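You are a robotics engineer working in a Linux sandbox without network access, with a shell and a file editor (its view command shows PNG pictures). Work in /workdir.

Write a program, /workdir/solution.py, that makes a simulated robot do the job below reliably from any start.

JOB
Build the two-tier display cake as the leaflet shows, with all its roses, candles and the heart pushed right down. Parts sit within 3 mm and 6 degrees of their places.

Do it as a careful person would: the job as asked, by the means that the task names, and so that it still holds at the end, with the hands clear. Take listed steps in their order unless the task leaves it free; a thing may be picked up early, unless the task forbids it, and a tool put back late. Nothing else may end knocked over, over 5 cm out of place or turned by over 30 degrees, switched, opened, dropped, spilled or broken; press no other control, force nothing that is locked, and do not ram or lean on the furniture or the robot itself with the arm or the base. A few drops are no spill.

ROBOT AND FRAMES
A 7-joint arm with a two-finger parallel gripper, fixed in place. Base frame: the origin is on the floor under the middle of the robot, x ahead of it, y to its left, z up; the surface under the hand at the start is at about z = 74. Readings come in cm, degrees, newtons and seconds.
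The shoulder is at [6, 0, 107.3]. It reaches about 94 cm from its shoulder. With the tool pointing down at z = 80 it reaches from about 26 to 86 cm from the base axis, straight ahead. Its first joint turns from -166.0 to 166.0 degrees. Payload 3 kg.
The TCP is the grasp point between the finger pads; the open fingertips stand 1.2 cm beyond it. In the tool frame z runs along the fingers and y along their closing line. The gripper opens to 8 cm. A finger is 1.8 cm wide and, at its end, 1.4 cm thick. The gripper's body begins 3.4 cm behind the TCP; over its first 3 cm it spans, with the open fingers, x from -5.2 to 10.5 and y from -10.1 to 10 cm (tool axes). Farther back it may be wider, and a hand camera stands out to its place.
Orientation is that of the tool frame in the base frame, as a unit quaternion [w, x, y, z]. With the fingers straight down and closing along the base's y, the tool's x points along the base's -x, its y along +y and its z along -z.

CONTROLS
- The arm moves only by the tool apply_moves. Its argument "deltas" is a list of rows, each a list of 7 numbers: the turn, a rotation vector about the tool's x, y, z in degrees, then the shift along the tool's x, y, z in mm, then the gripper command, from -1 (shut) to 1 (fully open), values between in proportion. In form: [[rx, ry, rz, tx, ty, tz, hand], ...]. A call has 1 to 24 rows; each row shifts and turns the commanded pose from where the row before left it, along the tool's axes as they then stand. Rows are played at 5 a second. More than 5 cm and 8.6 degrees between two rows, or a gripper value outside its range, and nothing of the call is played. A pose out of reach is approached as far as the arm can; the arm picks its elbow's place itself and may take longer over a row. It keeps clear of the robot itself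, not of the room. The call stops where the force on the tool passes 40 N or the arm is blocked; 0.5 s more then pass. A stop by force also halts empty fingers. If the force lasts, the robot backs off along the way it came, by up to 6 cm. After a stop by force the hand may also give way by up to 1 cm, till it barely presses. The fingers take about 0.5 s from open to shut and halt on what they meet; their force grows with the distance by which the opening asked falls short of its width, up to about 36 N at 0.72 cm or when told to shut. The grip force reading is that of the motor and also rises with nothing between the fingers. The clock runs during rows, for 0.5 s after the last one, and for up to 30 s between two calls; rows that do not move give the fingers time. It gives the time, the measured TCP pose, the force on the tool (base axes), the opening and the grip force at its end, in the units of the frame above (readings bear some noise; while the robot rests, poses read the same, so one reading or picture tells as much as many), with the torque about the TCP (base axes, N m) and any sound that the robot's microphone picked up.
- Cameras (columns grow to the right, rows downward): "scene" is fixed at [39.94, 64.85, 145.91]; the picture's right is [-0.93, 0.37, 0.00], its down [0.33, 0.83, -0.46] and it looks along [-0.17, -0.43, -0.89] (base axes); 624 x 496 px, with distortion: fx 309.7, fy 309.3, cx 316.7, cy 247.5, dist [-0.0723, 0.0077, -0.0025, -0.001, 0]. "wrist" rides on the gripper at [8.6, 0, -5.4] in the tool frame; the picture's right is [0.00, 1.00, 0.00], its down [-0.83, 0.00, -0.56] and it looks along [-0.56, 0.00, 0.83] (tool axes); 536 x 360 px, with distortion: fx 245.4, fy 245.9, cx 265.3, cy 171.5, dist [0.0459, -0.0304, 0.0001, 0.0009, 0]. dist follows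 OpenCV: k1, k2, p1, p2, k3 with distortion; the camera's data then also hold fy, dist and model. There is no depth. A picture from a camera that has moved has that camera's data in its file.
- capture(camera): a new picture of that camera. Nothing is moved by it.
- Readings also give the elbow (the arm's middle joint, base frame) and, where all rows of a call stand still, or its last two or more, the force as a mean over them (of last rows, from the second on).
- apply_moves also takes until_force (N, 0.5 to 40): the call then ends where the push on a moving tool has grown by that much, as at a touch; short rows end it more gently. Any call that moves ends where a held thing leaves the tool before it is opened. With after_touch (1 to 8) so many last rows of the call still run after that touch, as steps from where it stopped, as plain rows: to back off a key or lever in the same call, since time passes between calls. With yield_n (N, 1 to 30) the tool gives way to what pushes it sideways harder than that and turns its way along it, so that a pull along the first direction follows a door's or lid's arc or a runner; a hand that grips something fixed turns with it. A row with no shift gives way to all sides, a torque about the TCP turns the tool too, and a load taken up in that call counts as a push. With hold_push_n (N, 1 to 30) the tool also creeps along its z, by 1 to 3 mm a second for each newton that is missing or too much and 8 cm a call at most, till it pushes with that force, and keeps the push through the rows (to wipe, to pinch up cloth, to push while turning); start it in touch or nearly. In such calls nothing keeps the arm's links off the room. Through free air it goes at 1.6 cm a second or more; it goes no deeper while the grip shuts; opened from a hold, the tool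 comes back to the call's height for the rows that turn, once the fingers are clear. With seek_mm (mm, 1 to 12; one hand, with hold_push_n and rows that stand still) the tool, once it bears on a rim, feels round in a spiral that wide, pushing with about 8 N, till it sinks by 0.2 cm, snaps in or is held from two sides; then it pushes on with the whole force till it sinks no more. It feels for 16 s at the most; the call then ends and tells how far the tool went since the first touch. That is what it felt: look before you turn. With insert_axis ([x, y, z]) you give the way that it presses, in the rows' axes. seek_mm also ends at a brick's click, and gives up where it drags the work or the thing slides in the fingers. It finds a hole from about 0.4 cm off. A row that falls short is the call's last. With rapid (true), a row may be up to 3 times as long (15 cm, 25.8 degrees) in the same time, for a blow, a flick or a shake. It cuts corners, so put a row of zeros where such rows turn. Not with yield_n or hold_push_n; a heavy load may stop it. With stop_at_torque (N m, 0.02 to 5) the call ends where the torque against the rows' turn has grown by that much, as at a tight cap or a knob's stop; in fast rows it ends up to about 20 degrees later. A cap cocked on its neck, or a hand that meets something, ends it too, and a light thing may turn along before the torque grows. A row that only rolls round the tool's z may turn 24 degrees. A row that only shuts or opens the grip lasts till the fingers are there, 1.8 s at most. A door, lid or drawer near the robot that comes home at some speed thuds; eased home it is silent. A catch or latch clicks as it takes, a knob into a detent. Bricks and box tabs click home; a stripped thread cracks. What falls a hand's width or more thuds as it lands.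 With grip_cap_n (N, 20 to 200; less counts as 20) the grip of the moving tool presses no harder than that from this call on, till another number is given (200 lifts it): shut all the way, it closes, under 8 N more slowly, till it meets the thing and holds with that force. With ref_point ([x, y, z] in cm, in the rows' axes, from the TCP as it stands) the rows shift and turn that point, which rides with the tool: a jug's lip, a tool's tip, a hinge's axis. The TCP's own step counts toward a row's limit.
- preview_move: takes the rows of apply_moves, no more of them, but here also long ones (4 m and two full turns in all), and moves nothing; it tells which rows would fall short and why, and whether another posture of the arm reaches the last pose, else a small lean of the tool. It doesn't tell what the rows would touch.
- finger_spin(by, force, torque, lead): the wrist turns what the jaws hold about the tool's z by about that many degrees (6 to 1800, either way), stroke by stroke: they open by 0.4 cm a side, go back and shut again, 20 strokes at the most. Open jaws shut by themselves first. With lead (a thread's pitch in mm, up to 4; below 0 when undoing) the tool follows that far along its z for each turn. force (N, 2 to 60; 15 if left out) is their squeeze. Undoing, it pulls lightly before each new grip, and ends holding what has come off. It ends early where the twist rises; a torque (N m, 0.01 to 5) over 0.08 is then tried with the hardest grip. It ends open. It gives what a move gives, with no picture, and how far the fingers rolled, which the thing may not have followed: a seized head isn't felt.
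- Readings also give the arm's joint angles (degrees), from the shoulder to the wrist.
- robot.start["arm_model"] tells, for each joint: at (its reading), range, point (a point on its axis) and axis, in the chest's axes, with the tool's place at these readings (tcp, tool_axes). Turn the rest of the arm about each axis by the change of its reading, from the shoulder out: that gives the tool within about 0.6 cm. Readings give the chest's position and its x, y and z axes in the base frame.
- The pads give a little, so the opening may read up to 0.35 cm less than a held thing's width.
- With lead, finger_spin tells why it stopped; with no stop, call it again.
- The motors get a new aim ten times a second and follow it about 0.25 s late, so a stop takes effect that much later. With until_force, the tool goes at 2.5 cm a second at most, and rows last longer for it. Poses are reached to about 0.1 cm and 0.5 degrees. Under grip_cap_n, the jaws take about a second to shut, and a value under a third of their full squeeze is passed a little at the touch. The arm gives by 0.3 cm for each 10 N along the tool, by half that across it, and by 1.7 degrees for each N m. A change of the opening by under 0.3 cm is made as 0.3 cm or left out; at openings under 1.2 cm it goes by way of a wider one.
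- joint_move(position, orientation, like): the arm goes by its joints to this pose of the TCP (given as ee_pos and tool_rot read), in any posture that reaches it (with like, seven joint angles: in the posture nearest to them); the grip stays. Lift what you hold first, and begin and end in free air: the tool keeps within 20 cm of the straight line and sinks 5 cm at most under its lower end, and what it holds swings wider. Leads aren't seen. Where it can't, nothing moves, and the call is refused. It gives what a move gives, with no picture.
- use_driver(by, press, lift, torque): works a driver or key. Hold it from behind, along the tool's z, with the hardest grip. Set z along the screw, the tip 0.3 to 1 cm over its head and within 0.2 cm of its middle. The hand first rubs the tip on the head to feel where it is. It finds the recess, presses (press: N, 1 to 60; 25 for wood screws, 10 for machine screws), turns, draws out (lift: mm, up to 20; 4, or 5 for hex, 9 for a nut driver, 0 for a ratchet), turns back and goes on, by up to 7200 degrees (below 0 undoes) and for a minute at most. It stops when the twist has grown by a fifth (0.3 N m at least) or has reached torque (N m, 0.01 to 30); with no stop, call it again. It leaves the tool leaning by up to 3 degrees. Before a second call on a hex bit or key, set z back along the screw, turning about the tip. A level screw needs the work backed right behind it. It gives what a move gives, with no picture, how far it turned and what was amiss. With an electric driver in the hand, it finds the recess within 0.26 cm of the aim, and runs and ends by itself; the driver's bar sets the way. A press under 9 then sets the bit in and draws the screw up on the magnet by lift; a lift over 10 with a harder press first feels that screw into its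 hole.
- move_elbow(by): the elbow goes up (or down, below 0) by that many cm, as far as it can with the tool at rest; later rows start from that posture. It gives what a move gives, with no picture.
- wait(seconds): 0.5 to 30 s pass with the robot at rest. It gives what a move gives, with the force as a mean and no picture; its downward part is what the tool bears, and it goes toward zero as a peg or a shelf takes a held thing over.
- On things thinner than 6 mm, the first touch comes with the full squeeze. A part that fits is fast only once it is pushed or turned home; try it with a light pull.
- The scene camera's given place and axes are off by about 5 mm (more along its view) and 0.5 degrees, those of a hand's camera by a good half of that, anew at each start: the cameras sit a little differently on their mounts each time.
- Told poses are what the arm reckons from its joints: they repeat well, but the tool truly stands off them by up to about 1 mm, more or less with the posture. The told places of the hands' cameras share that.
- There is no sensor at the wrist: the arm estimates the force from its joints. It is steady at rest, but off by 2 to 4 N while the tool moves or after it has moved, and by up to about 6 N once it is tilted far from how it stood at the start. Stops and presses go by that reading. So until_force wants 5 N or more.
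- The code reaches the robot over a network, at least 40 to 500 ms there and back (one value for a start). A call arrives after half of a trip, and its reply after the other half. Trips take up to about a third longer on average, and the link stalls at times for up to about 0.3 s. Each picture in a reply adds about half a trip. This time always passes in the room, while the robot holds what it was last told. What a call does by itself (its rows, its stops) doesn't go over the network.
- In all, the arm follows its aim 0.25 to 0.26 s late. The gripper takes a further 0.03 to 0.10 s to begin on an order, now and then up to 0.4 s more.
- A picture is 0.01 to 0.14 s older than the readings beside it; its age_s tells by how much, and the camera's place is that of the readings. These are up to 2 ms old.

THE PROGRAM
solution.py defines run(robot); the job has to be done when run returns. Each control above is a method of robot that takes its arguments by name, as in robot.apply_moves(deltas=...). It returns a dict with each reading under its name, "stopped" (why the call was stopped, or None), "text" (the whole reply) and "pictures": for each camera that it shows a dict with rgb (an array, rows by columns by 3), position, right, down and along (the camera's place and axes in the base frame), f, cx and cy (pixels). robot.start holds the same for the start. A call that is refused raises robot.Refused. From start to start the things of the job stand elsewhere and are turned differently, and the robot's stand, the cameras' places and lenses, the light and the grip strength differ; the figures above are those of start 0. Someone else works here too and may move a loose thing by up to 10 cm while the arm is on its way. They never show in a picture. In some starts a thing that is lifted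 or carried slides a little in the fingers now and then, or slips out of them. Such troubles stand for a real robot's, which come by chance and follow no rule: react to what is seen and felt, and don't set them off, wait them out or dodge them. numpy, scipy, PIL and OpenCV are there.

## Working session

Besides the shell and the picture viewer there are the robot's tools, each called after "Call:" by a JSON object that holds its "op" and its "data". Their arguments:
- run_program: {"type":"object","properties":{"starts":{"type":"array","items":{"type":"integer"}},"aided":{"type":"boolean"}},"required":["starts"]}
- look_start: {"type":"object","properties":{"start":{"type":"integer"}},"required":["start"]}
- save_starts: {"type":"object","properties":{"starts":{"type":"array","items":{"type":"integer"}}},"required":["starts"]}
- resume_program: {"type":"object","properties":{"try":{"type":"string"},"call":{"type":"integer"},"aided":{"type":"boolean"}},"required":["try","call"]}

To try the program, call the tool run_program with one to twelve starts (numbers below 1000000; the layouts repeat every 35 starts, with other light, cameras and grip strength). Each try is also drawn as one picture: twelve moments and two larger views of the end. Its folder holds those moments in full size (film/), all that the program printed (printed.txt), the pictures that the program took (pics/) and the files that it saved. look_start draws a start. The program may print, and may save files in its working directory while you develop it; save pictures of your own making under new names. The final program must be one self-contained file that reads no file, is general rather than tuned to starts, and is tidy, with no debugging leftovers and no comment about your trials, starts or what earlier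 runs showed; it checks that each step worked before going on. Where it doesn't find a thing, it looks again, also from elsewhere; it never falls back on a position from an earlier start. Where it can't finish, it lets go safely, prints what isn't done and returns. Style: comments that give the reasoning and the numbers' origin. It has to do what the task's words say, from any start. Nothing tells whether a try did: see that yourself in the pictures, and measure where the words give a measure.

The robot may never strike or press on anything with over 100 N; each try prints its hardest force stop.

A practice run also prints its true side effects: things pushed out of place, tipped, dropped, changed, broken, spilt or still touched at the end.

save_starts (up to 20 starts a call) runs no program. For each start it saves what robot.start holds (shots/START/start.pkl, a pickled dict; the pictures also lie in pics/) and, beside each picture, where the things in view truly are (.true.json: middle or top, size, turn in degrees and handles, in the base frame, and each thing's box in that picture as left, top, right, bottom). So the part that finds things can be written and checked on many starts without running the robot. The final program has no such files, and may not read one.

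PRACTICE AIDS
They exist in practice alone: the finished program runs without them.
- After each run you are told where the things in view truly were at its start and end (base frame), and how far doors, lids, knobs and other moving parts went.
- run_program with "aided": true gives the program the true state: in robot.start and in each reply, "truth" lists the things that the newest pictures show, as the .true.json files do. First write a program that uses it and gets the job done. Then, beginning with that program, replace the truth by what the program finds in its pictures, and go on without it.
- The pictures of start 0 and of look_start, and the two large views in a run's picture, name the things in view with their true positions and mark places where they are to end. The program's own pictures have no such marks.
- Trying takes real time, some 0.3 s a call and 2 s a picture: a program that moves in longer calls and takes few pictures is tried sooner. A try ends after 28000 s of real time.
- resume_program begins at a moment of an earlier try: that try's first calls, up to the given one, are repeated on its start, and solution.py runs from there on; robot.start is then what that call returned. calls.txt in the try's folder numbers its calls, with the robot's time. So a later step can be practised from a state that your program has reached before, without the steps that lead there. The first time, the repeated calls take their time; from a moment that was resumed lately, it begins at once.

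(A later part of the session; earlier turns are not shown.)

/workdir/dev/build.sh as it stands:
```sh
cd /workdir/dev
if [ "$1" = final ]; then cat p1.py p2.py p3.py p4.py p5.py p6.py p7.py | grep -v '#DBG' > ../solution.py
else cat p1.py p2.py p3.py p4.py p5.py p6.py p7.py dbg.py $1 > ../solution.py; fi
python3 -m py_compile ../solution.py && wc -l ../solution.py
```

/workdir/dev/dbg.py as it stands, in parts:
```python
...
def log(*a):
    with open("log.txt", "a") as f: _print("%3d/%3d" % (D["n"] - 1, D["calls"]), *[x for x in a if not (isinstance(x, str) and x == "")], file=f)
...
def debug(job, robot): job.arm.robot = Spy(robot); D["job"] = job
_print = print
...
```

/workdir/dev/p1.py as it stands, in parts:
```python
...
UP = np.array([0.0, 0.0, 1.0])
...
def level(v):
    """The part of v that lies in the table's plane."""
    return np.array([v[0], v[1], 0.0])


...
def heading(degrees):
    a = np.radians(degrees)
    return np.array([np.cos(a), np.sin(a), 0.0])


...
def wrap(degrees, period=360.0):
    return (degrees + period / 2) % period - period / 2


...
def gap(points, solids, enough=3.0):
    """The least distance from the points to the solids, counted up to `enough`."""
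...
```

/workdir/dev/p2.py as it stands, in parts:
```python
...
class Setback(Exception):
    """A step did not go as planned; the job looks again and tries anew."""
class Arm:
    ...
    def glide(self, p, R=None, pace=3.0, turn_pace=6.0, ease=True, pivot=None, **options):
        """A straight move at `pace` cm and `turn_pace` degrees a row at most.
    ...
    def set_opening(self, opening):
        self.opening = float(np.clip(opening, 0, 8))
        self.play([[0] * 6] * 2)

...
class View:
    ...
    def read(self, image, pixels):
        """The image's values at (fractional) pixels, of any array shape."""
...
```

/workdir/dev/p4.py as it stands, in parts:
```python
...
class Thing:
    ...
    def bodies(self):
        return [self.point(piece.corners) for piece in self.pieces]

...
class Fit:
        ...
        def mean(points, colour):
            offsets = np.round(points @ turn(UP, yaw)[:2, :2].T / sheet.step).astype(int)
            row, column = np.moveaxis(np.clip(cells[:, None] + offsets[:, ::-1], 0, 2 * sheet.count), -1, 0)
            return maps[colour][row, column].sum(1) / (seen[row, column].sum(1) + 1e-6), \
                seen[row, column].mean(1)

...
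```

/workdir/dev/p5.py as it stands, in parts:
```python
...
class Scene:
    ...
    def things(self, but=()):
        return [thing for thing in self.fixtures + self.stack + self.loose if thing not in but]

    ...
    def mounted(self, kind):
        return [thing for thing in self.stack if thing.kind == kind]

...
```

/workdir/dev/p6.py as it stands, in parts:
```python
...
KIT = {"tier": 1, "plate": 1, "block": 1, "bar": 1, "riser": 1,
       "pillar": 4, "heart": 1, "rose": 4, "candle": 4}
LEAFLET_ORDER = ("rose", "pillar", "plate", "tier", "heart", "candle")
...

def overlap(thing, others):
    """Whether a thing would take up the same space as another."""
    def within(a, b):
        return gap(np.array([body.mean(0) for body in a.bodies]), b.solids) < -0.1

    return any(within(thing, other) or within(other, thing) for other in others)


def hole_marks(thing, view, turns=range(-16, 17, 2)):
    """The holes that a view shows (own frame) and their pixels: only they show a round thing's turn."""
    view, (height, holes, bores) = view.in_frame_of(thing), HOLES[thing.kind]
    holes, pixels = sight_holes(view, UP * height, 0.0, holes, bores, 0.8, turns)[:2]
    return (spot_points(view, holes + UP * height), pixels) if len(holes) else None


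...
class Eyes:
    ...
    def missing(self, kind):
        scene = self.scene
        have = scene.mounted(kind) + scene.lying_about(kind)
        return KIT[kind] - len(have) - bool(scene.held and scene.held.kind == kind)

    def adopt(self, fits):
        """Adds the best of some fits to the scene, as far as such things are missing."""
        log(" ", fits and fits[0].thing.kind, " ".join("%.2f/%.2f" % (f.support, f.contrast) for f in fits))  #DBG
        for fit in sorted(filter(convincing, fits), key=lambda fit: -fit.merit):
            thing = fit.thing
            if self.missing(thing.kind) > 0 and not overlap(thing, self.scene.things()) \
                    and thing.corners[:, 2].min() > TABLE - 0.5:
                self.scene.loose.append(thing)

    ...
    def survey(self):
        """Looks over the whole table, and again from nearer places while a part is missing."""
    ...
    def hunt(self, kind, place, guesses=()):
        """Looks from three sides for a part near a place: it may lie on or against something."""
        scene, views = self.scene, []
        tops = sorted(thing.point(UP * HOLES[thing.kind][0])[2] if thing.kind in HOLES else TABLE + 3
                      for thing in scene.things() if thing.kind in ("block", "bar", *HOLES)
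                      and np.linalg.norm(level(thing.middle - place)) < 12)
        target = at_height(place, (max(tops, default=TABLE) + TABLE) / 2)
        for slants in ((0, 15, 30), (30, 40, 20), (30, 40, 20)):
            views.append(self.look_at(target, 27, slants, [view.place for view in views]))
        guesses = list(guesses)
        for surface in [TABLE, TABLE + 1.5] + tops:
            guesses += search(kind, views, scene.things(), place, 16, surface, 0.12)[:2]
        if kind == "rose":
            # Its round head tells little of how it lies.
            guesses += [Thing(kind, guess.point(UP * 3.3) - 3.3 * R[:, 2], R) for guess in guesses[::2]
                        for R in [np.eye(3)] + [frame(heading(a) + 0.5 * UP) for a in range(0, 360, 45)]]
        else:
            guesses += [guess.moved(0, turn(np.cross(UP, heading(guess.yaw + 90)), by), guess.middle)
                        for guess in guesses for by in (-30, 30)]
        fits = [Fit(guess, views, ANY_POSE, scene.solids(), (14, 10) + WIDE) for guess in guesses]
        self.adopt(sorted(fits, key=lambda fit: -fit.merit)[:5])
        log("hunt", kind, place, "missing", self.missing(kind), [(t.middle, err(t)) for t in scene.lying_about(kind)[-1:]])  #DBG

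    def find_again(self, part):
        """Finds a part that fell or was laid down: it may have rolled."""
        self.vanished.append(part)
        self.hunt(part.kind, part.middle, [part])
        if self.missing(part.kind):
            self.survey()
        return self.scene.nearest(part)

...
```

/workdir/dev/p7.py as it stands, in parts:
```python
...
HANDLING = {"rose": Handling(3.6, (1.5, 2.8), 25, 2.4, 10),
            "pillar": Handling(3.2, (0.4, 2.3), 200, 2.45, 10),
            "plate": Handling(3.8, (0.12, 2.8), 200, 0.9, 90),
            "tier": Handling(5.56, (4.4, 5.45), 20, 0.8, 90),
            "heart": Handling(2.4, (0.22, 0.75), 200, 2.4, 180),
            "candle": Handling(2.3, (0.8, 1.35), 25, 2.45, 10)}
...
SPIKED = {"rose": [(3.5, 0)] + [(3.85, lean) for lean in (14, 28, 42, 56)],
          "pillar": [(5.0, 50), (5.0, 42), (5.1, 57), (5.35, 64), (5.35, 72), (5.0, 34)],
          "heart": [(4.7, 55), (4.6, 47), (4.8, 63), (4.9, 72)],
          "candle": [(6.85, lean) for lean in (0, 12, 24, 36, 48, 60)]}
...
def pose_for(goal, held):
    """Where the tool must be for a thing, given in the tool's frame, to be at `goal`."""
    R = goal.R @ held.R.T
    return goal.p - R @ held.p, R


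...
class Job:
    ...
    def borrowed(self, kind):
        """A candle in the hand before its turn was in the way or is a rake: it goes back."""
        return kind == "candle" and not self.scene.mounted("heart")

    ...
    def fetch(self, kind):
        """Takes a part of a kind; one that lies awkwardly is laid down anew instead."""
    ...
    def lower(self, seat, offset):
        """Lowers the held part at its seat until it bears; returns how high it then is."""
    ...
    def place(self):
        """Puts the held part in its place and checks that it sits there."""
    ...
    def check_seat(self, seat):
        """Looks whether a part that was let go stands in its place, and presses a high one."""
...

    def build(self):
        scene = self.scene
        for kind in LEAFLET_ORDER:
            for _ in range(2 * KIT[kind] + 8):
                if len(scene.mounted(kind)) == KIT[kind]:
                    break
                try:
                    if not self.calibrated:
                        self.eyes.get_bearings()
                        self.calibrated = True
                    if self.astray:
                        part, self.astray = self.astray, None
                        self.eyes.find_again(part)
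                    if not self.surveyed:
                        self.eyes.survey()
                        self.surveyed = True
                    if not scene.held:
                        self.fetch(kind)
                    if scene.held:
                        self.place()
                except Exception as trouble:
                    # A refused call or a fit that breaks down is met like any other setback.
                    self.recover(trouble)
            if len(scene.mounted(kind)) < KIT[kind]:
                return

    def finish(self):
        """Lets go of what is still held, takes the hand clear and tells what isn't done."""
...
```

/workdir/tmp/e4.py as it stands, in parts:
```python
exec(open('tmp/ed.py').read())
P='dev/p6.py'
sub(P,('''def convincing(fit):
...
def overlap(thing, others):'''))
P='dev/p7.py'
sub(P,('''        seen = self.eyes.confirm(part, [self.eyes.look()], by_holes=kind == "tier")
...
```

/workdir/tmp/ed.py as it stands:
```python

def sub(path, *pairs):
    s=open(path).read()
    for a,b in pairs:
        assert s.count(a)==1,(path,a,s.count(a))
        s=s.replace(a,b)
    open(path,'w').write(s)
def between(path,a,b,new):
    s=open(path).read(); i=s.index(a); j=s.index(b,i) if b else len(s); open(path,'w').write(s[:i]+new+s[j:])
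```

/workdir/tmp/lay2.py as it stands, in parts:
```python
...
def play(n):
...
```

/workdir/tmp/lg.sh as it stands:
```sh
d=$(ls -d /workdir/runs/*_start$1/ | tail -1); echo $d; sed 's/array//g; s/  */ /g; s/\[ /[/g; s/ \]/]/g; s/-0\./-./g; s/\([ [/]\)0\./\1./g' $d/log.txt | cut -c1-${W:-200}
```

```bash
cd /workdir && for s in 71 74 75 76 77 78; do echo "== $s"; bash tmp/lg.sh $s | grep -E "off by|new route|SETBACK" | cut -c1-120; done; cat dev/p3.py dev/p4.py
```

```text
== 71
 30/135 swing ends off by 6
 45/219 swing ends off by 5
 64/322 swing ends off by 8
 68/343 swing ends off by 4
 85/440 swing ends off by 11
== 74
 9/ 22 swing ends off by 6
 29/135 swing ends off by 5
 47/244 swing ends off by 4
 78/398 posture off by 99 False
 78/398 new route
 99/510 swing ends off by 7
117/618 swing ends off by 5
124/660 swing ends off by 4
125/664 swing ends off by 8
== 75
 41/209 swing ends off by 7
 45/227 swing ends off by 4
 51/268 swing ends off by 5
 51/277 swing ends off by 8
 69/361 SETBACK the arm was stopped: stopped in row 7: the held thing left the tool; the commanded pose is now the measu
109/567 swing ends off by 7
114/599 swing ends off by 6
115/603 swing ends off by 5
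122/647 swing ends off by 4
== 76
 6/ 15 swing ends off by 7
 8/ 19 swing ends off by 11
 9/ 22 swing ends off by 6
 44/229 swing ends off by 6
 50/260 swing ends off by 4
 68/371 SETBACK the arm was stopped: stopped in row 7: the held thing left the tool; the commanded pose is now the measu
 68/375 swing ends off by 4
 79/427 new route
 97/542 swing ends off by 5
== 77
 68/340 swing ends off by 5
122/592 swing ends off by 5
123/596 swing ends off by 5
133/656 swing ends off by 5
== 78
 7/ 17 swing ends off by 19
 46/230 swing ends off by 5
 68/357 swing ends off by 6
 74/393 swing ends off by 5
 75/397 swing ends off by 5
 79/424 swing ends off by 5


# --------------------------------------------------------------------------------------
# The kit (cm), measured on close pictures of the parts
# --------------------------------------------------------------------------------------

CAKE_HEIGHT, TIER_HEIGHT, PLATE_FLOOR, PILLAR_SHOULDER = 8.2, 5.5, 0.4, 7.48
CAKE_TOP = TABLE + CAKE_HEIGHT
DIAGONALS = np.array([heading(45 + 90 * i) for i in range(4)])
AXES = np.array([heading(90 * i) for i in range(4)])
PILLAR_HOLES, ROSE_HOLES = 6.21 * DIAGONALS, 7.81 * AXES
CAKE_HOLES = np.vstack([PILLAR_HOLES, ROSE_HOLES])
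CAKE_BORES = np.array([0.55] * 4 + [0.25] * 4)
TIER_HOLES, TIER_BORES = np.vstack([np.zeros(3), 3.39 * DIAGONALS]), np.full(5, 0.26)
HOLES = {"cake": (CAKE_HEIGHT, CAKE_HOLES, CAKE_BORES),
         "plate": (PLATE_FLOOR, PILLAR_HOLES, CAKE_BORES[:4]),
         "tier": (TIER_HEIGHT, TIER_HOLES, TIER_BORES)}
# Spikes stand 0.6 above the table in the nine holes of the wooden block.
BLOCK_SITES = np.array([[x, y, 0.6] for x in (-5.2, 0, 5.2) for y in (-5.2, 0, 5.2)])


def spot_cake(view):
    """A first idea of the cake: a pale disc with four big and four small holes."""
    sheet = Sheet(np.array([50.0, 5.0, CAKE_TOP]), 80, 0.2)
    light, seen = sheet.draw(view, view.rgb.mean(2))
    around = cv2.morphologyEx(light, cv2.MORPH_CLOSE, disc_kernel(5))
    dark = cv2.GaussianBlur((1 - light / (around + 1)) * seen, (0, 0), 1.0).astype(np.float32)
    # A hole is a dark dot with an even, pale surround.
    ring = disc_kernel(9) - np.pad(disc_kernel(6), 3)
    even = cv2.erode(light, ring) / (cv2.dilate(light, ring) + 1)
    pale = around > 0.55 * np.percentile(light[seen], 99)
    dots = np.array([sheet.point(*cell) for cell in peaks(dark * (even > 0.6) * pale, 5, 0.2, 60)])
    near = cv2.dilate(dark, disc_kernel(2)) * (even > 0.6)
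    best, best_score = None, 0.0
    for a in dots:
        for b in dots:
            # Neighbouring pillar holes are 8.56 apart; the scene camera's errors allow 6 %.
            if abs(np.linalg.norm(b - a) - 8.56) < 0.5:
                centre = (a + b) / 2 + np.cross(UP, b - a) / 2
                holes = centre + CAKE_HOLES @ frame(UP, b - a).T * np.linalg.norm(b - a) / 8.56
                cells = np.round((holes - sheet.centre) / sheet.step).astype(int) + sheet.count
                cells = np.clip(cells, 0, 2 * sheet.count)
                score = np.minimum(near[cells[:, 1], cells[:, 0]] / (0.6 * CAKE_BORES), 1).sum()
                if score > best_score:
                    best, best_score = (centre, wrap(azimuth(b - a), 90)), score
    return best, best_score


def dark_spot(view, light, mouth, bore, reach=0.45):
    """The pixel in the middle of a hole's dark bore near `mouth`, or None."""
    sheet = Sheet(mouth, bore + reach + 0.35, 0.04)
    patch, seen = sheet.draw(view, light)
    radius = np.hypot(sheet.x, sheet.y)
    if not seen[radius < bore + 0.3].all():
        return None
    ratio = patch / np.percentile(patch[seen], 65)
    smooth = cv2.GaussianBlur(ratio, (0, 0), 0.4 * bore / sheet.step)
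    darkest = np.unravel_index(np.argmin(np.where(radius < reach, smooth, 9)), ratio.shape)
    if smooth[darkest] > 0.68:
        return None
    # The chamfer round the bore is nearly as light as the top, so cut below its level.
    cut = (smooth[darkest] + 0.88) / 2
    labels = ndimage.label(ratio < cut + 0.06)[0]
    blob = labels == labels[darkest]
    weight = np.clip((cut - ratio) / 0.12 + 0.5, 0, 1) * blob
    area = weight.sum() * sheet.step ** 2 / (np.pi * bore ** 2)
    if not labels[darkest] or not 0.3 < area < 1.7 or blob[[0, -1]].any() or blob[:, [0, -1]].any():
        return None
    return view.project(sheet.point(*ndimage.center_of_mass(weight)))


def spot_points(view, mouths):
    """Where the dark spots of holes lie: the bore begins 0.17 down, in a 0.15 wide chamfer.

    From a slant the near rim hides a part of the bore, and the spot seems less deep.
    """
    ray = mouths - view.place
    slope = np.hypot(ray[:, 0], ray[:, 1]) / np.abs(ray[:, 2]) + 1e-6
    return mouths - UP * np.minimum(0.17, (0.17 + 0.15 / slope) / 2)[:, None]


def lock_holes(view, light, centre, yaw, holes, bores, reach, turns):
    """The shift (up to `reach`) and turn that put a pattern of holes on the darkest dots."""
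    sheet = Sheet(centre, np.abs(holes).max() * 1.45 + reach + 1, 0.08)
    patch, seen = sheet.draw(view, light)
    around = cv2.morphologyEx(patch, cv2.MORPH_CLOSE, disc_kernel((bores.max() + 0.3) / sheet.step))
    dark = cv2.GaussianBlur(((1 - patch / (around + 1)) * seen).astype(np.float32), (0, 0), 2.0)
    n, best = int(reach / sheet.step), (-1.0, centre, yaw)
    for by in turns:
        cells = np.round(holes @ turn(UP, yaw + by).T / sheet.step).astype(int) + sheet.count
        score = sum(dark[y - n:y + n + 1, x - n:x + n + 1] for x, y, _ in cells)
        row, column = np.unravel_index(np.argmax(score), score.shape)
        if score[row, column] > best[0]:
            shift = np.array([column - n, row - n, 0]) * sheet.step
            best = (score[row, column], centre + shift, yaw + by)
    return best[1:]


def sight_holes(view, centre, yaw, holes, bores, reach=1.0, turns=range(-8, 9, 2)):
    """The holes of a pattern that one picture shows, as (places in the pattern, pixels)."""
    light = view.rgb.mean(2)
    centre, yaw = lock_holes(view, light, centre, yaw, holes, bores, reach, turns)
    mouths = centre + holes @ turn(UP, yaw).T
    spots = [dark_spot(view, light, mouth, bore) for mouth, bore in zip(mouths, bores)]
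    found = [i for i, spot in enumerate(spots) if spot is not None]
    return holes[found], np.array([spots[i] for i in found]).reshape(-1, 2), centre, yaw


def hole_misses(view, holes, pixels, centre, yaw):
    return (view.project(spot_points(view, centre + holes @ turn(UP, yaw).T)) - pixels).ravel()


def calibrate(views, centre, yaw):
    """The hand camera's true mount and the cake's place, from views with the hand turned."""
    sights = [(view, *sight_holes(view, centre, yaw, CAKE_HOLES, CAKE_BORES, 2.5)[:2])
              for view in views]
    sights = [s for s in sights if len(s[1]) >= 4]
    if len(sights) < 3:
        raise Setback("too few of the cake's holes are seen")

    def misses(x):
        out = []
        for view, holes, pixels in sights:
            view.remount(x[:6])
            out.append(hole_misses(view, holes, pixels, at_height(x[6:8], CAKE_TOP), x[8]))
        # The mount is told to about 3 mm and 0.3 degrees; a pixel's miss is about 0.5.
        return np.concatenate(out + [x[:3] / 0.6, x[3:6] / 0.01])

    fit = least_squares(misses, [0] * 6 + [centre[0], centre[1], yaw], loss="soft_l1",
                        x_scale=[0.1] * 3 + [0.005] * 3 + [0.1, 0.1, 1])
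    return fit.x[:6], at_height(fit.x[6:8], CAKE_TOP), fit.x[8], float(np.sqrt(np.mean(fit.fun ** 2)))


# --------------------------------------------------------------------------------------
# The things' shapes, as convex pieces (cm, measured on close pictures and by touch)
# --------------------------------------------------------------------------------------

class Turned:
    """A round piece, given by (height, radius) along the thing's own z."""

    def __init__(self, colour, *profile):
        self.colour = colour
        heights, radii = np.array(profile, float).T
        self.low, self.high, self.radius = heights[0], heights[-1], radii.max()
        circle = np.array([heading(a) for a in range(0, 360, 18 if self.radius < 2 else 6)])
        self.corners = np.vstack([circle * r + UP * z for z, r in profile])

    def solid(self, p, R):
        return Can(p + R[:, 2] * self.low, p + R[:, 2] * self.high, self.radius)


class Angular:
    """Any other convex piece, given by its corners."""

    def __init__(self, colour, corners):
        self.colour, self.corners = colour, corners

    def solid(self, p, R):
        low, high = self.corners.min(0), self.corners.max(0)
        return Box(p + R @ (low + high) / 2, R, high - low)


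def brick(colour, length, width, height):
    return Angular(colour, box_skin((-length / 2, length / 2), (-width / 2, width / 2),
                                    (0, height), 4))


def heart_half(side):
    lobe = [(side * 0.87 + 0.88 * x, 8.67 + 0.88 * z) for x, z, _ in map(heading, range(0, 360, 20))]
    return Angular("gold", np.array([(x, y, z) for x, z in lobe + [(0, 6.56)] for y in (-0.42, 0.42)]))


# Spiked parts have their origin at the spike's tip, the others in the middle of their foot.
# The first piece has the colour that the thing is sought by.
SHAPES = {
    "rose": [Turned("red", (2.8, 1.16), (3.3, 1.3), (3.8, 1.19), (4.1, 0.88)),
             Turned("green", (2.4, 0.85), (2.75, 1.26), (2.8, 1.26)),
             Turned("white", (0, 0.05), (0.47, 0.27), (2.4, 0.27))],
    "pillar": [Turned("white", (3.17, 0.85), (6.72, 0.85)),
               Turned("white", (0.04, 0.3), (0.45, 0.5), (2.45, 0.5)),
               Turned("white", (2.45, 1.1), (2.97, 1.1), (3.17, 0.85)),
               Turned("white", (6.72, 0.85), (6.97, 1.1), (7.48, 1.1)),
               Turned("white", (7.48, 0.4), (8.15, 0.4), (8.36, 0.25))],
    "candle": [Turned("orange", (3.5, 0.55), (8.4, 0.55), (8.73, 0.3)),
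               Turned("white", (2.6, 0.76), (3.5, 0.76)),
               Turned("white", (0, 0.05), (0.38, 0.24), (2.6, 0.24))],
    "heart": [heart_half(1), heart_half(-1),
              Turned("gold", (2.75, 0.23), (6.9, 0.23)),
              Turned("gold", (2.4, 0.67), (2.75, 0.67)),
              Turned("gold", (0, 0.05), (0.4, 0.21), (2.4, 0.21))],
    "plate": [Turned("white", (0, 7.5), (0.4, 7.5)), Turned("white", (0.4, 5.5), (1.2, 5.5))],
    "tier": [Turned("pink", (5.4, 4.3), (5.9, 4.3)), Turned("pale", (0, 5), (5, 5), (5.3, 4.85)),
             Turned("pale", (5.35, 4.78), (5.6, 4.87), (5.85, 4.72))],
    "cake": [Turned("white", (1.2, 9.9), (8.2, 9.9)), Turned("white", (0, 11.8), (1.2, 11.8))],
    "block": [brick("wood", 15, 15, 3)],
    "bar": [brick("wood", 20, 4.5, 3)],
    "riser": [Turned("wood", (0, 3.5), (3, 3.5))],
    "leaflet": [brick("white", 42, 0.4, 29.7)]}


class Thing:
    """A thing of one of these shapes, with the place and the axes of its own frame."""

    def __init__(self, kind, p, R=np.eye(3)):
        self.kind, self.p, self.R = kind, np.asarray(p, float), R
        self.pieces = SHAPES[kind]

    def point(self, local):
        return self.p + np.asarray(local, float) @ self.R.T

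    def moved(self, shift, R=np.eye(3), about=np.zeros(3)):
        return Thing(self.kind, about + R @ (self.p - about) + shift, R @ self.R)

    def seen_from(self, p, R):
        """The same thing in the frame of a tool that stands at p, R."""
        return self.moved(-R.T @ p, R.T)

    @property
    def axis(self):
        return self.R[:, 2]

    @property
    def yaw(self):
        return azimuth(self.R[:, 0])

    @cached_property
    def bodies(self):
        return [self.point(piece.corners) for piece in self.pieces]

    @cached_property
    def corners(self):
        return np.vstack(self.bodies)

    @cached_property
    def middle(self):
        corners = np.vstack([piece.corners for piece in self.pieces])
        return self.point((corners.min(0) + corners.max(0)) / 2)

    @cached_property
    def solids(self):
        return [piece.solid(self.p, self.R) for piece in self.pieces]


# --------------------------------------------------------------------------------------
# Fitting a shape's outline to the edges in pictures
# --------------------------------------------------------------------------------------

# How far off a first guess may be (cm and degrees, in the base's axes).
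ON_SURFACE = np.array([2, 2, 0.02, 0.3, 0.3, 15])
ANY_POSE = np.array([2, 2, 2, 25, 25, 25])
STANDING = np.array([0.6, 0.6, 0.05, 1, 1, 1])
# Pixels within which edges are sought, pass by pass.
NEAR, WIDE = (6, 4, 3, 2, 2), (10, 6, 4, 3, 2, 2)


def outline(thing, view, screens):
    """Visible points on a thing's outline: own-frame places, outward normals, their pieces."""
    found, hulls = [], []
    for number, body in enumerate(thing.bodies):
        if ((body - view.place) @ view.axes[:, 2]).min() < 1:
            continue
        pixels = view.project(body)
        ring = cv2.convexHull(pixels.astype(np.float32), returnPoints=False).ravel()
        sides = np.roll(pixels[ring], -1, 0) - pixels[ring]
        lengths = np.linalg.norm(sides, axis=1) + 1e-9
        normals = sides[:, ::-1] * [1, -1] / lengths[:, None]
        ends = np.cumsum(lengths)
        along = np.arange(0, ends[-1], max(2.0, ends[-1] / 160))
        side = np.searchsorted(ends, along)
        share = (1 - (ends[side] - along) / lengths[side])[:, None]
        corners = thing.pieces[number].corners
        places = corners[ring][side] * (1 - share) + corners[np.roll(ring, -1)][side] * share
        found.append((places, normals[side], np.full(len(side), number)))
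        hulls.append((number, normals, (pixels[ring] * normals).sum(1)))
    if not found:
        return np.empty((0, 3)), np.empty((0, 2)), np.empty(0, int)
    places, normals, numbers = (np.concatenate(column) for column in zip(*found))
    points = thing.point(places)
    pixels = view.project(points)
    keep = view.shows(pixels + 2 * normals) & view.shows(pixels - 2 * normals)
    for number, facing, offsets in hulls:
        keep &= (numbers == number) | (((pixels + 0.7 * normals) @ facing.T - offsets).max(1) > 0)
    to_eye = (view.place - points) / np.linalg.norm(view.place - points, axis=1)[:, None]
    sight = points[:, None] + to_eye[:, None] * np.geomspace(0.6, 16, 11)[:, None]
    for solid in screens:
        if solid.distance(thing.middle) < 22:
            keep &= solid.distance(sight).min(1) > 0.1
    return places[keep], normals[keep], numbers[keep]


def edges(thing, view, places, normals, numbers, span):
    """Along each normal, within `span` pixels: the best edge's offset and strength.

    Also how much more like the piece's colour it is inside of the outline than outside.
    """
    steps = np.arange(-span - 2, span + 2.1, 0.5)
    line = view.project(thing.point(places))[:, None] + steps[:, None] * normals[:, None]
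    beside = normals[:, None, ::-1] * [1, -1]
    colours = sum(view.read(view.rgb, line + beside * by) for by in (-1, 0, 1)) / 3
    like = np.zeros(line.shape[:2])
    for number in np.unique(numbers):
        image = view.classes[thing.pieces[number].colour]
        like[numbers == number] = view.read(image, line[numbers == number])
    change = np.linalg.norm(colours[:, 4:] - colours[:, :-4], axis=2)
    before, here, after = change[:, 1:-3], change[:, 2:-2], change[:, 3:-1]
    inside, outside, offsets = like[:, :-8], like[:, 8:], steps[4:-4]
    # A change of 40 grey levels is a sure edge: stronger ones mustn't outweigh it by much.
    score = ((here >= before) & (here > after)) * here / (here + 25) \
        * (0.2 + inside) * (1.3 - outside) * np.exp(-(offsets / span) ** 2)
    rows, best = np.arange(len(line)), np.argmax(score, 1)
    a, b, c = before[rows, best], here[rows, best], after[rows, best]
    offset = offsets[best] + 0.25 * np.clip((c - a) / np.maximum(2 * b - a - c, 1e-3), -1, 1)
    middle = len(offsets) // 2
    return offset, b * (score[rows, best] > 0), like[:, middle + 1] - like[:, middle + 8]


class Fit:
    """A thing moved so that its outline lies on the edges that some views show.

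    `slack` tells how far off it may have been: cm along and degrees about `axes`, round
    `pivot`. `screens` are solids that may hide it; `marks` are points on it (own frame) with
    their pixels in the first view. Of the result, `support` is the share of the outline that
    lies on edges, `contrast` how well the colours agree, `count` how many points were seen.
    """

    def __init__(self, thing, views, slack, screens=(), spans=NEAR, axes=np.eye(3),
                 pivot=None, marks=None):
        self.start, self.views, self.screens, self.axes = thing, views, screens, axes
        self.marks = marks
        self.pivot = thing.middle if pivot is None else pivot
        self.slack = np.concatenate([slack[:3], np.radians(slack[3:])])
        self.change = np.zeros(6)
        for span in spans:
            self.improve(span)
        self.thing = self.posed(self.change)
        misses, strengths, contrasts, _ = self.measure(2)
        self.count = len(misses)
        self.support = float(np.sum((np.abs(misses) < 1.2) & (strengths > 10)) / max(self.count, 20))
        self.contrast = float(contrasts.sum() / max(self.count, 20))
        self.merit = self.support ** 2 * (max(self.contrast, 0) + 0.05)

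    def posed(self, change):
        shift, spin = (change * self.slack).reshape(2, 3)
        return self.start.moved(self.axes @ shift, turn_by(self.axes @ spin), self.pivot)

    def measure(self, span):
        thing = self.posed(self.change)
        nudged = [self.posed(self.change + 1e-3 * np.eye(6)[i]) for i in range(6)]
        found = [(np.empty(0), np.empty(0), np.empty(0), np.empty((0, 6)))]
        for view in self.views:
            places, normals, numbers = outline(thing, view, self.screens)
            if len(places):
                pixels = view.project(thing.point(places))
                slopes = [((view.project(other.point(places)) - pixels) * normals).sum(1) / 1e-3
                          for other in nudged]
                found.append((*edges(thing, view, places, normals, numbers, span),
                              np.column_stack(slopes)))
        return [np.concatenate(column) for column in zip(*found)]

    def improve(self, span):
        misses, strengths, _, slopes = self.measure(span)
        # Shading makes a whole outline seem up to a pixel fatter or thinner: a seventh unknown.
        slopes = np.column_stack([slopes, np.full(len(misses), 0.7)])
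        # Neighbours err alike, so a whole outline counts as 25 points good to half a pixel.
        trust = ramp(strengths, 5, 20) * min(1, 25 / max(len(misses), 1)) / 0.5 ** 2
        if self.marks:
            places, pixels = self.marks
            now, *nudged = (self.views[0].project(self.posed(self.change + by).point(places)).ravel()
                            for by in 1e-3 * np.eye(7, 6, -1))
            slopes = np.vstack([slopes, np.column_stack([*(nudged - now) / 1e-3, 0 * now])])
            misses = np.append(misses, pixels.ravel() - now)
            trust = np.append(trust, np.full(len(now), 1 / 0.5 ** 2))
        step = np.zeros(7)
        for _ in range(4):
            weights = trust / (1 + ((misses - slopes @ step) / (0.4 * span)) ** 2)
            step = np.linalg.solve(slopes.T * weights @ slopes + np.eye(7),
                                   slopes.T @ (weights * misses) - np.append(self.change, 0))
        self.change = self.change + step[:6]


# --------------------------------------------------------------------------------------
# Searching the table
# --------------------------------------------------------------------------------------

def resting(kind, tilt, height):
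    return Thing(kind, UP * height, turn([1, 0, 0], tilt))


# How each thing can come to rest on a level surface, and the turn after which it looks alike.
RESTS = {"rose": [(resting("rose", 67, 0.08), 360), (resting("rose", 180, 4.2), 1)],
         "pillar": [(resting("pillar", 90, 1.1), 360)],
         "candle": [(resting("candle", 92.7, 0.88), 360)],
         "heart": [(resting("heart", 93, 0.83), 360)],
         "plate": [(resting("plate", 0, 3), 1), (resting("plate", 0, 0), 1)],
         "tier": [(resting("tier", 0, 0), 1)],
         "cake": [(resting("cake", 0, 0), 1)],
         "block": [(resting("block", 0, 0), 90)],
         "bar": [(resting("bar", 0, 0), 180)],
         "riser": [(resting("riser", 0, 0), 1)]}


def footprint(thing):
    """Seen from above: sample points in each colour of a thing and just round it."""
    step = 0.05
    half = int((np.abs(np.vstack(thing.bodies) - thing.middle)[:, :2].max() + 1.5) / step)
    canvas = np.zeros((2 * half, 2 * half), np.uint8)
    colours = list(dict.fromkeys(piece.colour for piece in thing.pieces))
    for piece, body in sorted(zip(thing.pieces, thing.bodies), key=lambda pair: pair[1][:, 2].max()):
        cells = np.round((body - thing.middle)[:, :2] / step + half).astype(np.int32)
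        cv2.fillConvexPoly(canvas, cv2.convexHull(cells), 1 + colours.index(piece.colour))

    def sample(mask):
        cells = np.argwhere(mask)[:, ::-1]
        return (cells[np.random.default_rng(0).permutation(len(cells))[:120]] - half) * step

    away = ndimage.distance_transform_edt(canvas == 0) * step
    inside = {colour: sample(canvas == 1 + i) for i, colour in enumerate(colours)
              if (canvas == 1 + i).sum() * step ** 2 > 0.6}
    return inside, sample((away > 0.3) & (away < 1.0))


def blend(sheet, views, covered, colours):
    """The colour classes on a sheet, as a mean of the views that see each cell."""
    total, maps = np.zeros(sheet.x.shape), {colour: 0 for colour in colours}
    for view, mask in zip(views, covered):
        pixels = view.project(sheet.points)
        ray = sheet.points - view.place
        # A steep, near view is sharper and less upset by a thing's height.
        weight = (ray[..., 2] / (ray * ray).sum(-1)) ** 2 * view.shows(pixels) \
            * (view.read(mask.astype(np.float32), pixels) < 0.5)
        total += weight
        for colour in colours:
            maps[colour] += weight * view.read(view.classes[colour], pixels)
    return {colour: (maps[colour] / (total + 1e-12)).astype(np.float32) for colour in colours}, total > 0


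def match(sheet, maps, seen, cells, inside, outside, yaws):
    """For each cell the best yaw of a footprint, and how well it then agrees (0 to 1)."""
    shares = {colour: 0.3 if i else 1.0 for i, colour in enumerate(inside)}
    scores = []
    for yaw in yaws:
        def mean(points, colour):
            offsets = np.round(points @ turn(UP, yaw)[:2, :2].T / sheet.step).astype(int)
            row, column = np.moveaxis(np.clip(cells[:, None] + offsets[:, ::-1], 0, 2 * sheet.count), -1, 0)
            return maps[colour][row, column].sum(1) / (seen[row, column].sum(1) + 1e-6), \
                seen[row, column].mean(1)

        score = 0
        for colour, points in inside.items():
            (within, shown), (around, shown_around) = mean(points, colour), mean(outside, colour)
            score = score + shares[colour] * (within - around) * ramp(shown, 0.15, 0.8) \
                * ramp(shown_around, 0.1, 0.4)
        scores.append(score / sum(shares.values()))
    return np.asarray(yaws)[np.argmax(scores, 0)], np.max(scores, 0)


def search(kind, views, others, centre, half, surface=TABLE, least=0.2):
    """Likely poses of a thing that rests within `half` cm of a centre, the best first."""
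    covered = [view.shadow([body for other in others for body in other.bodies
                            if body[:, 2].max() > surface + 0.5], 2) for view in views]
    found = []
    for rest, period in RESTS[kind]:
        inside, outside = footprint(rest)
        size = np.abs(outside).max()
        # Upright things are known by their top, lying ones by their widest section.
        height = rest.bodies[0][:, 2].max() if rest.axis[2] > 0.99 else rest.bodies[0][:, 2].mean()
        sheet = Sheet(at_height(centre, surface + height), half + size, 0.25 if size < 6.5 else 0.5)
        maps, seen = blend(sheet, views, covered, inside)
        if size > 7.5:
            # Roses and candles leave gaps, up to 3.5 cm wide, in the top of what they stand in.
            maps = {colour: seen * cv2.morphologyEx(image, cv2.MORPH_CLOSE, disc_kernel(1.9 / sheet.step))
                    for colour, image in maps.items()}
        main = next(iter(maps.values()))
        blur = 0.8 / sheet.step if rest.axis[2] < 0.99 else 0.4 * size / sheet.step
        bump = cv2.GaussianBlur(main, (0, 0), blur) - cv2.GaussianBlur(main, (0, 0), 2.5 * blur)
        bump = cv2.dilate(bump, disc_kernel(4)) * (np.hypot(sheet.x, sheet.y) < half)
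        cells = np.argwhere(bump > 0.04)
        cells = cells[np.argsort(-bump[bump > 0.04])[:5000]]
        if not len(cells):
            continue
        yaws, scores = match(sheet, maps, seen, cells, inside, outside,
                             np.arange(0, period, min(12, 70 / size)))
        for i in np.argsort(-scores)[:np.sum(scores > least)]:
            place = sheet.point(*cells[i])
            if all(np.linalg.norm(level(place - thing.middle)) > 1.8 or abs(thing.axis[2] - rest.axis[2]) > 0.1
                   for _, thing in found):
                shift = at_height(place - rest.middle, surface)
                found.append((scores[i], rest.moved(shift, turn(UP, yaws[i]), level(rest.middle))))
    return [thing for _, thing in sorted(found, key=lambda f: -f[0])]
```

```bash
cd /workdir && for s in 75 76; do echo "== $s"; bash tmp/lg.sh $s | grep -B7 -A9 "SETBACK" | cut -c1-190; done; grep -l "held thing left\|slipped out" runs/03[5-9]*/log.txt runs/04*/log.txt | wc -l; ls -d runs/03[5-9]* runs/04* | wc -l
```

```text
== 75
 68/349 plate 1.00/.74/123
 68/349 stack 1 [.02 -.04] turn .00 res .00
 68/349 pick cost .2 lean 48 tilt 48 camz .65
 69/354 confirm tier .96/.59/139 [.05 .07 .] e[.01 .06 .06] t0/0 y0.1
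 69/354 holes 4 [-.01 -.01 .06] rms .14
 69/359 grip w 4.84 [.06 .02 -.1] [-1.19 -1.27 5.]
 69/361 ! apply_moves stopped in row 7: the held thing left the tool; the commanded pose is now the measured one []
 69/361 SETBACK the arm was stopped: stopped in row 7: the held thing left the tool; the commanded pose is now the measured one
 72/368 tier 1.00/.76 1.00/.76 1.00/.76 1.00/.75 1.00/.75
 72/368 hunt tier [81.16 9.13 81.73] missing 0 [(([82.25, 9.45, 76.9]), 'e[-.04 .05 -.] t0/0 y43.2')]
 72/368 fetch tier [.28]
 73/370 confirm tier .99/.77/320 [-.03 .02 .] e[-.07 .07 -.] t0/0 y43.2
 73/370 holes 5 [-.02 -.01 -43.92] rms .17
 74/372 plate 1.00/.83/123
 74/372 stack 1 [-. .01] turn .00 res .00
 74/372 pick cost .2 lean 48 tilt 48 camz .65
 75/377 confirm tier .87/.50/140 [.01 .01 .] e[-.07 .07 .] t0/0 y-.7
== 76
 66/351 fetch heart [9.84]
 67/355 confirm heart .95/.73/164 [-.19 -.08 .] e[.03 .07 -.] t93/93 y0.6
 67/355 re-lay inf .9
 67/355 pick cost .9 lean 111 tilt 18 camz -.31
 68/359 confirm heart .92/.88/177 [-. -.04 -.] e[.02 .03 -.01] t93/93 y0.3
 68/364 grip w .41 [.06 .03 -.06] [-.73 -.16 -1.56]
 68/371 ! apply_moves stopped in row 7: the held thing left the tool; the commanded pose is now the measured one []
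 68/371 SETBACK the arm was stopped: stopped in row 7: the held thing left the tool; the commanded pose is now the measured one
 68/375 swing ends off by 4
 71/380 heart .95/.84 .95/.84 .95/.84 .95/.84 .95/.84
 71/380 hunt heart [22.72 45.99 76.6] missing 0 [(([22.02, 47.31, 74.78]), 'e[.01 .02 .18] t93/93 y0.3')]
 71/380 fetch heart [1.94]
 72/382 confirm heart .80/.80/165 [.02 -.03 .] e[.03 -.01 .18] t93/93 y0.4
 72/382 pick cost 1.3 lean 47 tilt 46 camz .72
 73/386 confirm heart .86/.67/207 [-.03 .03 -.01] e[-. .03 .17] t93/93 y0.2
 73/391 grip w .41 [-.07 .01 .05] [-1.67 -.28 -1.02]
 74/397 cake 1.00/.65/149 [. .02 -.]
4
53
```

```bash
cd /workdir && for f in $(grep -l "held thing left\|slipped out" runs/0[2-4]*/log.txt); do echo "== $f"; grep -B2 -A0 "held thing left\|slipped out" $f | grep -v SETBACK.*arm.was | cut -c1-130 | head -5; grep -m1 "hunt" $f | cut -c1-150; done; echo; grep -h "SLIP" runs/03[5-9]*/log.txt runs/04*/log.txt | cut -c1-100 | head -30; cat dev/x8.py
```

```text
== runs/030_start14/log.txt
 70/320   confirm plate 0.99/0.70/126 [-0.02 -0.1   0.  ] e[ 0.02 -0.09 -0.  ] t0/0 y-0.2
 70/326   grip w 0.32 [ 0.   -0.01  0.06] [-0.7  -0.43 -0.65]
 70/328     ! apply_moves stopped in row 7: the held thing left the tool; the commanded pose is now the measured one []
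== runs/041_start28/log.txt
 63/308     holes 5 [-0.02 -0.03 -0.18] rms 0.17
 63/313   grip w 4.86 [ 0.08  0.04 -0.08] [ 2.2  -0.55  4.47]
 63/315     ! apply_moves stopped in row 4: the held thing left the tool; the commanded pose is now the measured one []
 49/247 hunt pillar [ 70.62 -23.82  75.2 ] missing 0 [(array([ 70.69, -23.78,  75.01]), 'e[ 0.04  0.   -0.09] t90/90 y0.2')]
== runs/041_start30/log.txt
 57/295   confirm plate 0.90/0.73/135 [ 0.09 -0.09  0.01] e[ 0.16 -0.12  0.01] t1/0 y0.1
 57/300   grip w 2.48 [0.03 0.01 0.07] [-0.45  1.28  1.06]
 57/302     ! apply_moves stopped in row 5: the held thing left the tool; the commanded pose is now the measured one []
--
 74/377   confirm heart 0.83/0.86/206 [-0.01  0.04  0.  ] e[ 0.02  0.05 -0.  ] t93/93 y-0.2
 49/252 hunt pillar [38.54 11.45 75.2 ] missing 0 [(array([38.39, 11.78, 75.11]), 'e[0.04 0.   0.01] t90/90 y0.4')]
== runs/046_start75/log.txt
 69/354     holes 4 [-0.01 -0.01  0.06] rms 0.14
 69/359   grip w 4.84 [ 0.06  0.02 -0.1 ] [-1.19 -1.27  5.  ]
 69/361     ! apply_moves stopped in row 7: the held thing left the tool; the commanded pose is now the measured one []
 44/222 hunt pillar [ 40.61 -15.48  75.48] missing 0 [(array([ 40.83, -14.92,  75.1 ]), 'e[0.08 0.05 0.  ] t90/90 y-0.7')]
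== runs/046_start76/log.txt
 68/359   confirm heart 0.92/0.88/177 [-0.   -0.04 -0.  ] e[ 0.02  0.03 -0.01] t93/93 y0.3
 68/364   grip w 0.41 [ 0.06  0.03 -0.06] [-0.73 -0.16 -1.56]
 68/371     ! apply_moves stopped in row 7: the held thing left the tool; the commanded pose is now the measured one []
 49/256 hunt pillar [25.48 39.01 75.16] missing 0 [(array([27.2 , 38.21, 75.1 ]), 'e[ 0.02  0.15 -0.  ] t90/90 y-179.6')]

 78/351   in hand kept 0.47 wide 0.88 px 4.4 SLIP tip [-0.37  0.1   0.04] ang 0.7 | was e[-0.03  0.0
 43/220   in hand kept 0.59 wide 1.00 px 26.7 SLIP tip [0.35 0.08 1.34] ang 11.3 | was e[ 0.03  0.03
 13/ 35   in hand kept 0.57 wide 0.90 px 9.9 SLIP tip [-0.95 -0.03  0.25] ang 6.2 | was e[0.08 0.04 
 18/ 66   in hand kept 0.48 wide 0.93 px 11.0 SLIP tip [-0.27 -0.02 -0.18] ang 1.4 | was e[0.24 0.06
 18/ 65   in hand kept 0.67 wide 0.92 px 4.3 SLIP tip [-0.55  0.04  0.28] ang 3.0 | was e[ 0.06 -0.0
 23/ 95   in hand kept 0.48 wide 0.86 px 9.7 SLIP tip [-0.27  0.01 -0.14] ang 1.0 | was e[0.17 0.05 
171/790   in hand kept 0.63 wide 0.99 px 43.0 SLIP tip [-0.22  0.    1.54] ang 1.4 | was e[ 0.07  0.
 28/125   in hand kept 0.77 wide 0.97 px 4.1 SLIP tip [-0.04 -0.01  0.17] ang 0.5 | was e[-0.09 -0.0
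 64/337   in hand kept 0.36 wide 0.98 px 25.9 SLIP tip [0.04 0.29 0.53] ang 5.0 | was e[-0.02 -0.27 
 82/439   in hand kept 0.73 wide 0.95 px 4.7 SLIP tip [-0.01  0.09 -0.23] ang 1.6 | was e[ 0.1  -0.0
 86/409   in hand kept 0.62 wide 0.99 px 6.2 SLIP tip [ 0.02 -0.09  0.01] ang 0.6 | was e[0.04 0.12 
 38/189   in hand kept 0.42 wide 0.98 px 8.9 SLIP tip [ 0.18 -0.01  0.41] ang 2.1 | was e[-0.11 -0.0
 60/304   in hand kept 0.51 wide 0.96 px 4.4 SLIP tip [ 0.06  0.06 -0.17] ang 1.2 | was e[ 0.02 -0.0
 89/400   in hand kept 0.27 wide 0.92 px 5.5 SLIP tip [-0.49  0.04 -0.04] ang 2.2 | was e[ 0.04 -0.0
 28/127   in hand kept 0.26 wide 0.89 px 5.9 SLIP tip [-0.04  0.01 -0.21] ang 0.2 | was e[ 0.11 -0.0
 87/443   in hand kept 0.42 wide 0.90 px 37.1 SLIP tip [ 1.   -0.   -1.71] ang 23.5 | was e[ 0.3  0.
 48/232   in hand kept 0.22 wide 0.87 px 10.3 SLIP tip [0.17 0.08 0.47] ang 5.3 | was e[ 0.05 -0.06 
 53/278   in hand kept 0.67 wide 0.96 px 8.9 SLIP tip [0.21 0.02 0.39] ang 4.9 | was e[-0.19  0.02  
 92/500   in hand kept 0.69 wide 0.92 px 4.2 SLIP tip [0.16 0.04 0.14] ang 1.3 | was e[-0.12 -0.02  
 65/332   in hand kept 0.64 wide 0.96 px 7.6 SLIP tip [0.03 0.11 0.04] ang 0.6 | was e[-0.07 -0.12  
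 49/243   in hand kept 0.54 wide 0.95 px 29.8 SLIP tip [-0.01  0.09  1.02] ang 0.3 | was e[ 0.01 -0.
 59/271   in hand kept 0.72 wide 1.00 px 6.4 SLIP tip [ 0.11 -0.11  0.24] ang 0.8 | was e[-0.11  0.0
 53/268   in hand kept 0.12 wide 0.96 px 5.1 SLIP tip [-0.48 -0.01 -0.03] ang 1.7 | was e[-0.05  0.0
 60/304   in hand kept 0.48 wide 0.97 px 4.4 SLIP tip [ 0.05  0.09 -0.  ] ang 0.1 | was e[-0.07 -0.1
 69/313   in hand kept 0.74 wide 0.98 px 10.2 SLIP tip [-0.03 -0.07  0.34] ang 0.2 | was e[-0.09 -0.
 80/378   in hand kept 0.28 wide 0.86 px 34.9 SLIP tip [-0.24 -0.01 -1.65] ang 18.3 | was e[-0.04  0
 87/412   in hand kept 0.24 wide 0.90 px 15.7 SLIP tip [-0.09 -0.01  0.4 ] ang 3.6 | was e[ 0.08  0.
119/601   in hand kept 0.77 wide 0.98 px 7.8 SLIP tip [ 0.02 -0.    0.24] ang 0.2 | was e[-0.02 -0.1
 78/398   in hand kept 0.51 wide 0.94 px 41.4 SLIP tip [ 0.03 -0.03  1.36] ang 0.4 | was e[ 0.04  0.
 58/305   in hand kept 0.62 wide 1.00 px 5.4 SLIP tip [-0.01  0.03 -0.1 ] ang 1.3 | was e[ 0.06 -0.0

def _run(robot):
    job = Job(robot); debug(job, robot); arm, scene, eyes, pilot = job.arm, job.scene, job.eyes, job.pilot
    eyes.get_bearings(); eyes.survey(); c = eyes.inspect(scene.lying_about("candle")[0]); job.pick(c, job.picking(c, spiked_grips(c, 6.85, 0, 1), 2.3), 2)
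    def push(part, h, off, way, length, name):
        ax = unit(level(part.axis)); ac = np.cross(UP, ax)
        a = at_height(part.point(UP * h) + ac * off, TABLE + 0.3); d = turn(UP, way) @ ax
        poses = [(0, a - R @ scene.held.p, R) for y in range(0, 360, 20) for R in [frame(-UP, heading(y))]]
        st = pilot.choose(poses, 1.1, [part], 4.0)
        job.approach(st); arm.glide(st.p, st.R, pace=0.5, until_force=8); arm.shift(d * length, pace=0.3, ease=False); f = arm.force
        arm.shift(-d * 0.5, pace=0.3); arm.shift(4 * UP, pace=1); eyes.look()
        u = min((u for u in D["truth"] if u["name"] == NM[part.kind]), key=lambda u: np.linalg.norm(u["centre"] - part.middle))
        R = turn(UP, u["yaw"]) @ turn([1, 0, 0], u["tilt"]); m = {"pillar": 4.15, "heart": 4.75}[part.kind]
        new = Thing(part.kind, u["centre"] - m * R[:, 2], R); mv = new.point(UP * m) - part.point(UP * m)
        _print(name, "along %.1f across %.1f turn %.0f" % (mv @ ax, mv @ ac, wrap(azimuth(new.axis) - azimuth(part.axis))))
        return scene.replace(part, new)
    roomy = lambda k: max(scene.lying_about(k), key=lambda t: gap(t.corners, scene.solids([t]), 20))
    P = eyes.inspect(roomy("pillar"))
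    for name, *a in (("mid", 4.6, -1.8, 90, 4), ("mid back", 4.6, 1.8, -90, 4), ("spike", 1.0, -1.4, 90, 4), ("spike back", 1.0, 1.4, -90, 4), ("pocket", 1.5, 0.9, 0, 5), ("pocket back", 8.4, 0.8, 180, 5),
                     ("obl45", 4.2, -1.8, 45, 5), ("obl back", 5.5, 1.8, -135, 5), ("end", -0.8, 0, 0, 4)):
        P = push(P, *a, "P " + name)
    P = eyes.inspect(roomy("heart"))
    for name, *a in (("stem6", 6.2, -1.5, 90, 4), ("blade8", 8, 2.8, -90, 5), ("stem3", 3.5, -1.2, 90, 3), ("notch", 10.4, 0, 180, 5), ("shoulder", 5.5, 0.6, 0, 5), ("collar", 1.5, 0.5, 0, 4)):
        P = push(P, *a, "H " + name)
```

```bash
cd /workdir && cat > tmp/e1.py <<'EOF'
exec(open('tmp/ed.py').read())
between('dev/p6.py', 'def overlap(thing, others):', 'def hole_marks', '''def overlap(thing, others, pieces=None):
    """Whether a thing would take up the same space as another, judged by so many pieces."""
    def within(a, b):
        return gap(np.array([body.mean(0) for body in a.bodies[:pieces]]), b.solids) < -0.1

    return any(within(thing, other) or within(other, thing) for other in others)


''')
sub('dev/p6.py',
('''    def adopt(self, fits):
        """Adds the best of some fits to the scene, as far as such things are missing."""
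''', '''    def adopt(self, fits, pieces=None):
        """Adds the best of some fits to the scene, as far as such things are missing."""
'''),
('''not overlap(thing, self.scene.things()) \\''', '''not overlap(thing, self.scene.things(), pieces) \\'''),
('''        self.adopt(sorted(fits, key=lambda fit: -fit.merit)[:5])
''', '''        # Only its main piece has to be free: its spike may have gone into a hole.
        self.adopt(sorted(fits, key=lambda fit: -fit.merit)[:5], pieces=1)
'''),
('''    def find_again(self, part):
        """Finds a part that fell or was laid down: it may have rolled."""
        self.vanished.append(part)
        self.hunt(part.kind, part.middle, [part])
''', '''    def find_again(self, part, guesses=()):
        """Finds a part that fell or was laid down: it may have rolled."""
        self.vanished.append(part)
        self.hunt(part.kind, part.middle, [part, *guesses])
'''))
sub('dev/p7.py',
('''    def build(self):
''', '''    def retrieve(self):
        """Looks for the part that went astray. If it fell right into its hole, it stays there."""
        scene, part, self.astray = self.scene, self.astray, None
        seat = None if self.borrowed(part.kind) else self.seat(part.kind)
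        near = seat and np.linalg.norm(level(seat.p - part.middle)) < 8
        found = self.eyes.find_again(part, [seat] if near else [])
        if found and near and part.kind in SPIKED and dist(found.middle, seat.middle) < 0.4 \\
                and abs(wrap(found.yaw - seat.yaw, HANDLING[part.kind].spin)) <= 5:
            scene.loose.remove(found)
            scene.stack.append(seat)
            self.check_seat(seat)

    def build(self):
'''),
('''                    if self.astray:
                        part, self.astray = self.astray, None
                        self.eyes.find_again(part)
                    if not self.surveyed:
                        self.eyes.survey()
                        self.surveyed = True
                    if not scene.held:
                        self.fetch(kind)
                    if scene.held:
                        self.place()
''', '''                    elif self.astray:
                        self.retrieve()
                    elif not self.surveyed:
                        self.eyes.survey()
                        self.surveyed = True
                    elif scene.held:
                        self.place()
                    else:
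                        self.fetch(kind)
'''),
('''            for _ in range(2 * KIT[kind] + 8):
''', '''            # A part takes two steps, or five if it is laid down between; the rest is for setbacks.
            for _ in range(5 * KIT[kind] + 24):
'''))
EOF
python3 tmp/e1.py && cat > dev/x9.py <<'EOF'

def _run(robot):
    job = Job(robot); debug(job, robot); arm, scene = job.arm, job.scene
    rng = np.random.default_rng(int(np.asarray(robot.start["pictures"]["scene"]["rgb"]).sum()))
    todo = {k: (int(rng.integers(KIT[k])), str(rng.choice(["high", "low", "off"]))) for k in map(str, rng.choice(LEAFLET_ORDER, 3, replace=False))}
    _print("DROPS", todo); lower = job.lower
    def faulty(seat, offset):
        k = seat.kind
        if k in todo and not job.borrowed(k) and len(scene.mounted(k)) == todo[k][0]:
            how = todo.pop(k)[1]; p, R = pose_for(seat, scene.held)
            if how != "high": arm.glide(p + UP * (HANDLING[k].depth + 1.0) + (how == "off") * 0.8 * heading(rng.uniform(0, 360)), R, pace=0.5)
            log("INJECT", k, how); arm.set_opening(arm.width + 0.8); arm.play([[0] * 6] * 5)
            job.holding = lambda: job.__dict__.pop("holding") and False
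            raise Setback("dropped " + k)
        return lower(seat, offset)
    job.lower = faulty
    job.build(); job.finish()
EOF
bash dev/build.sh x9.py
```

```text
2681 ../solution.py
```

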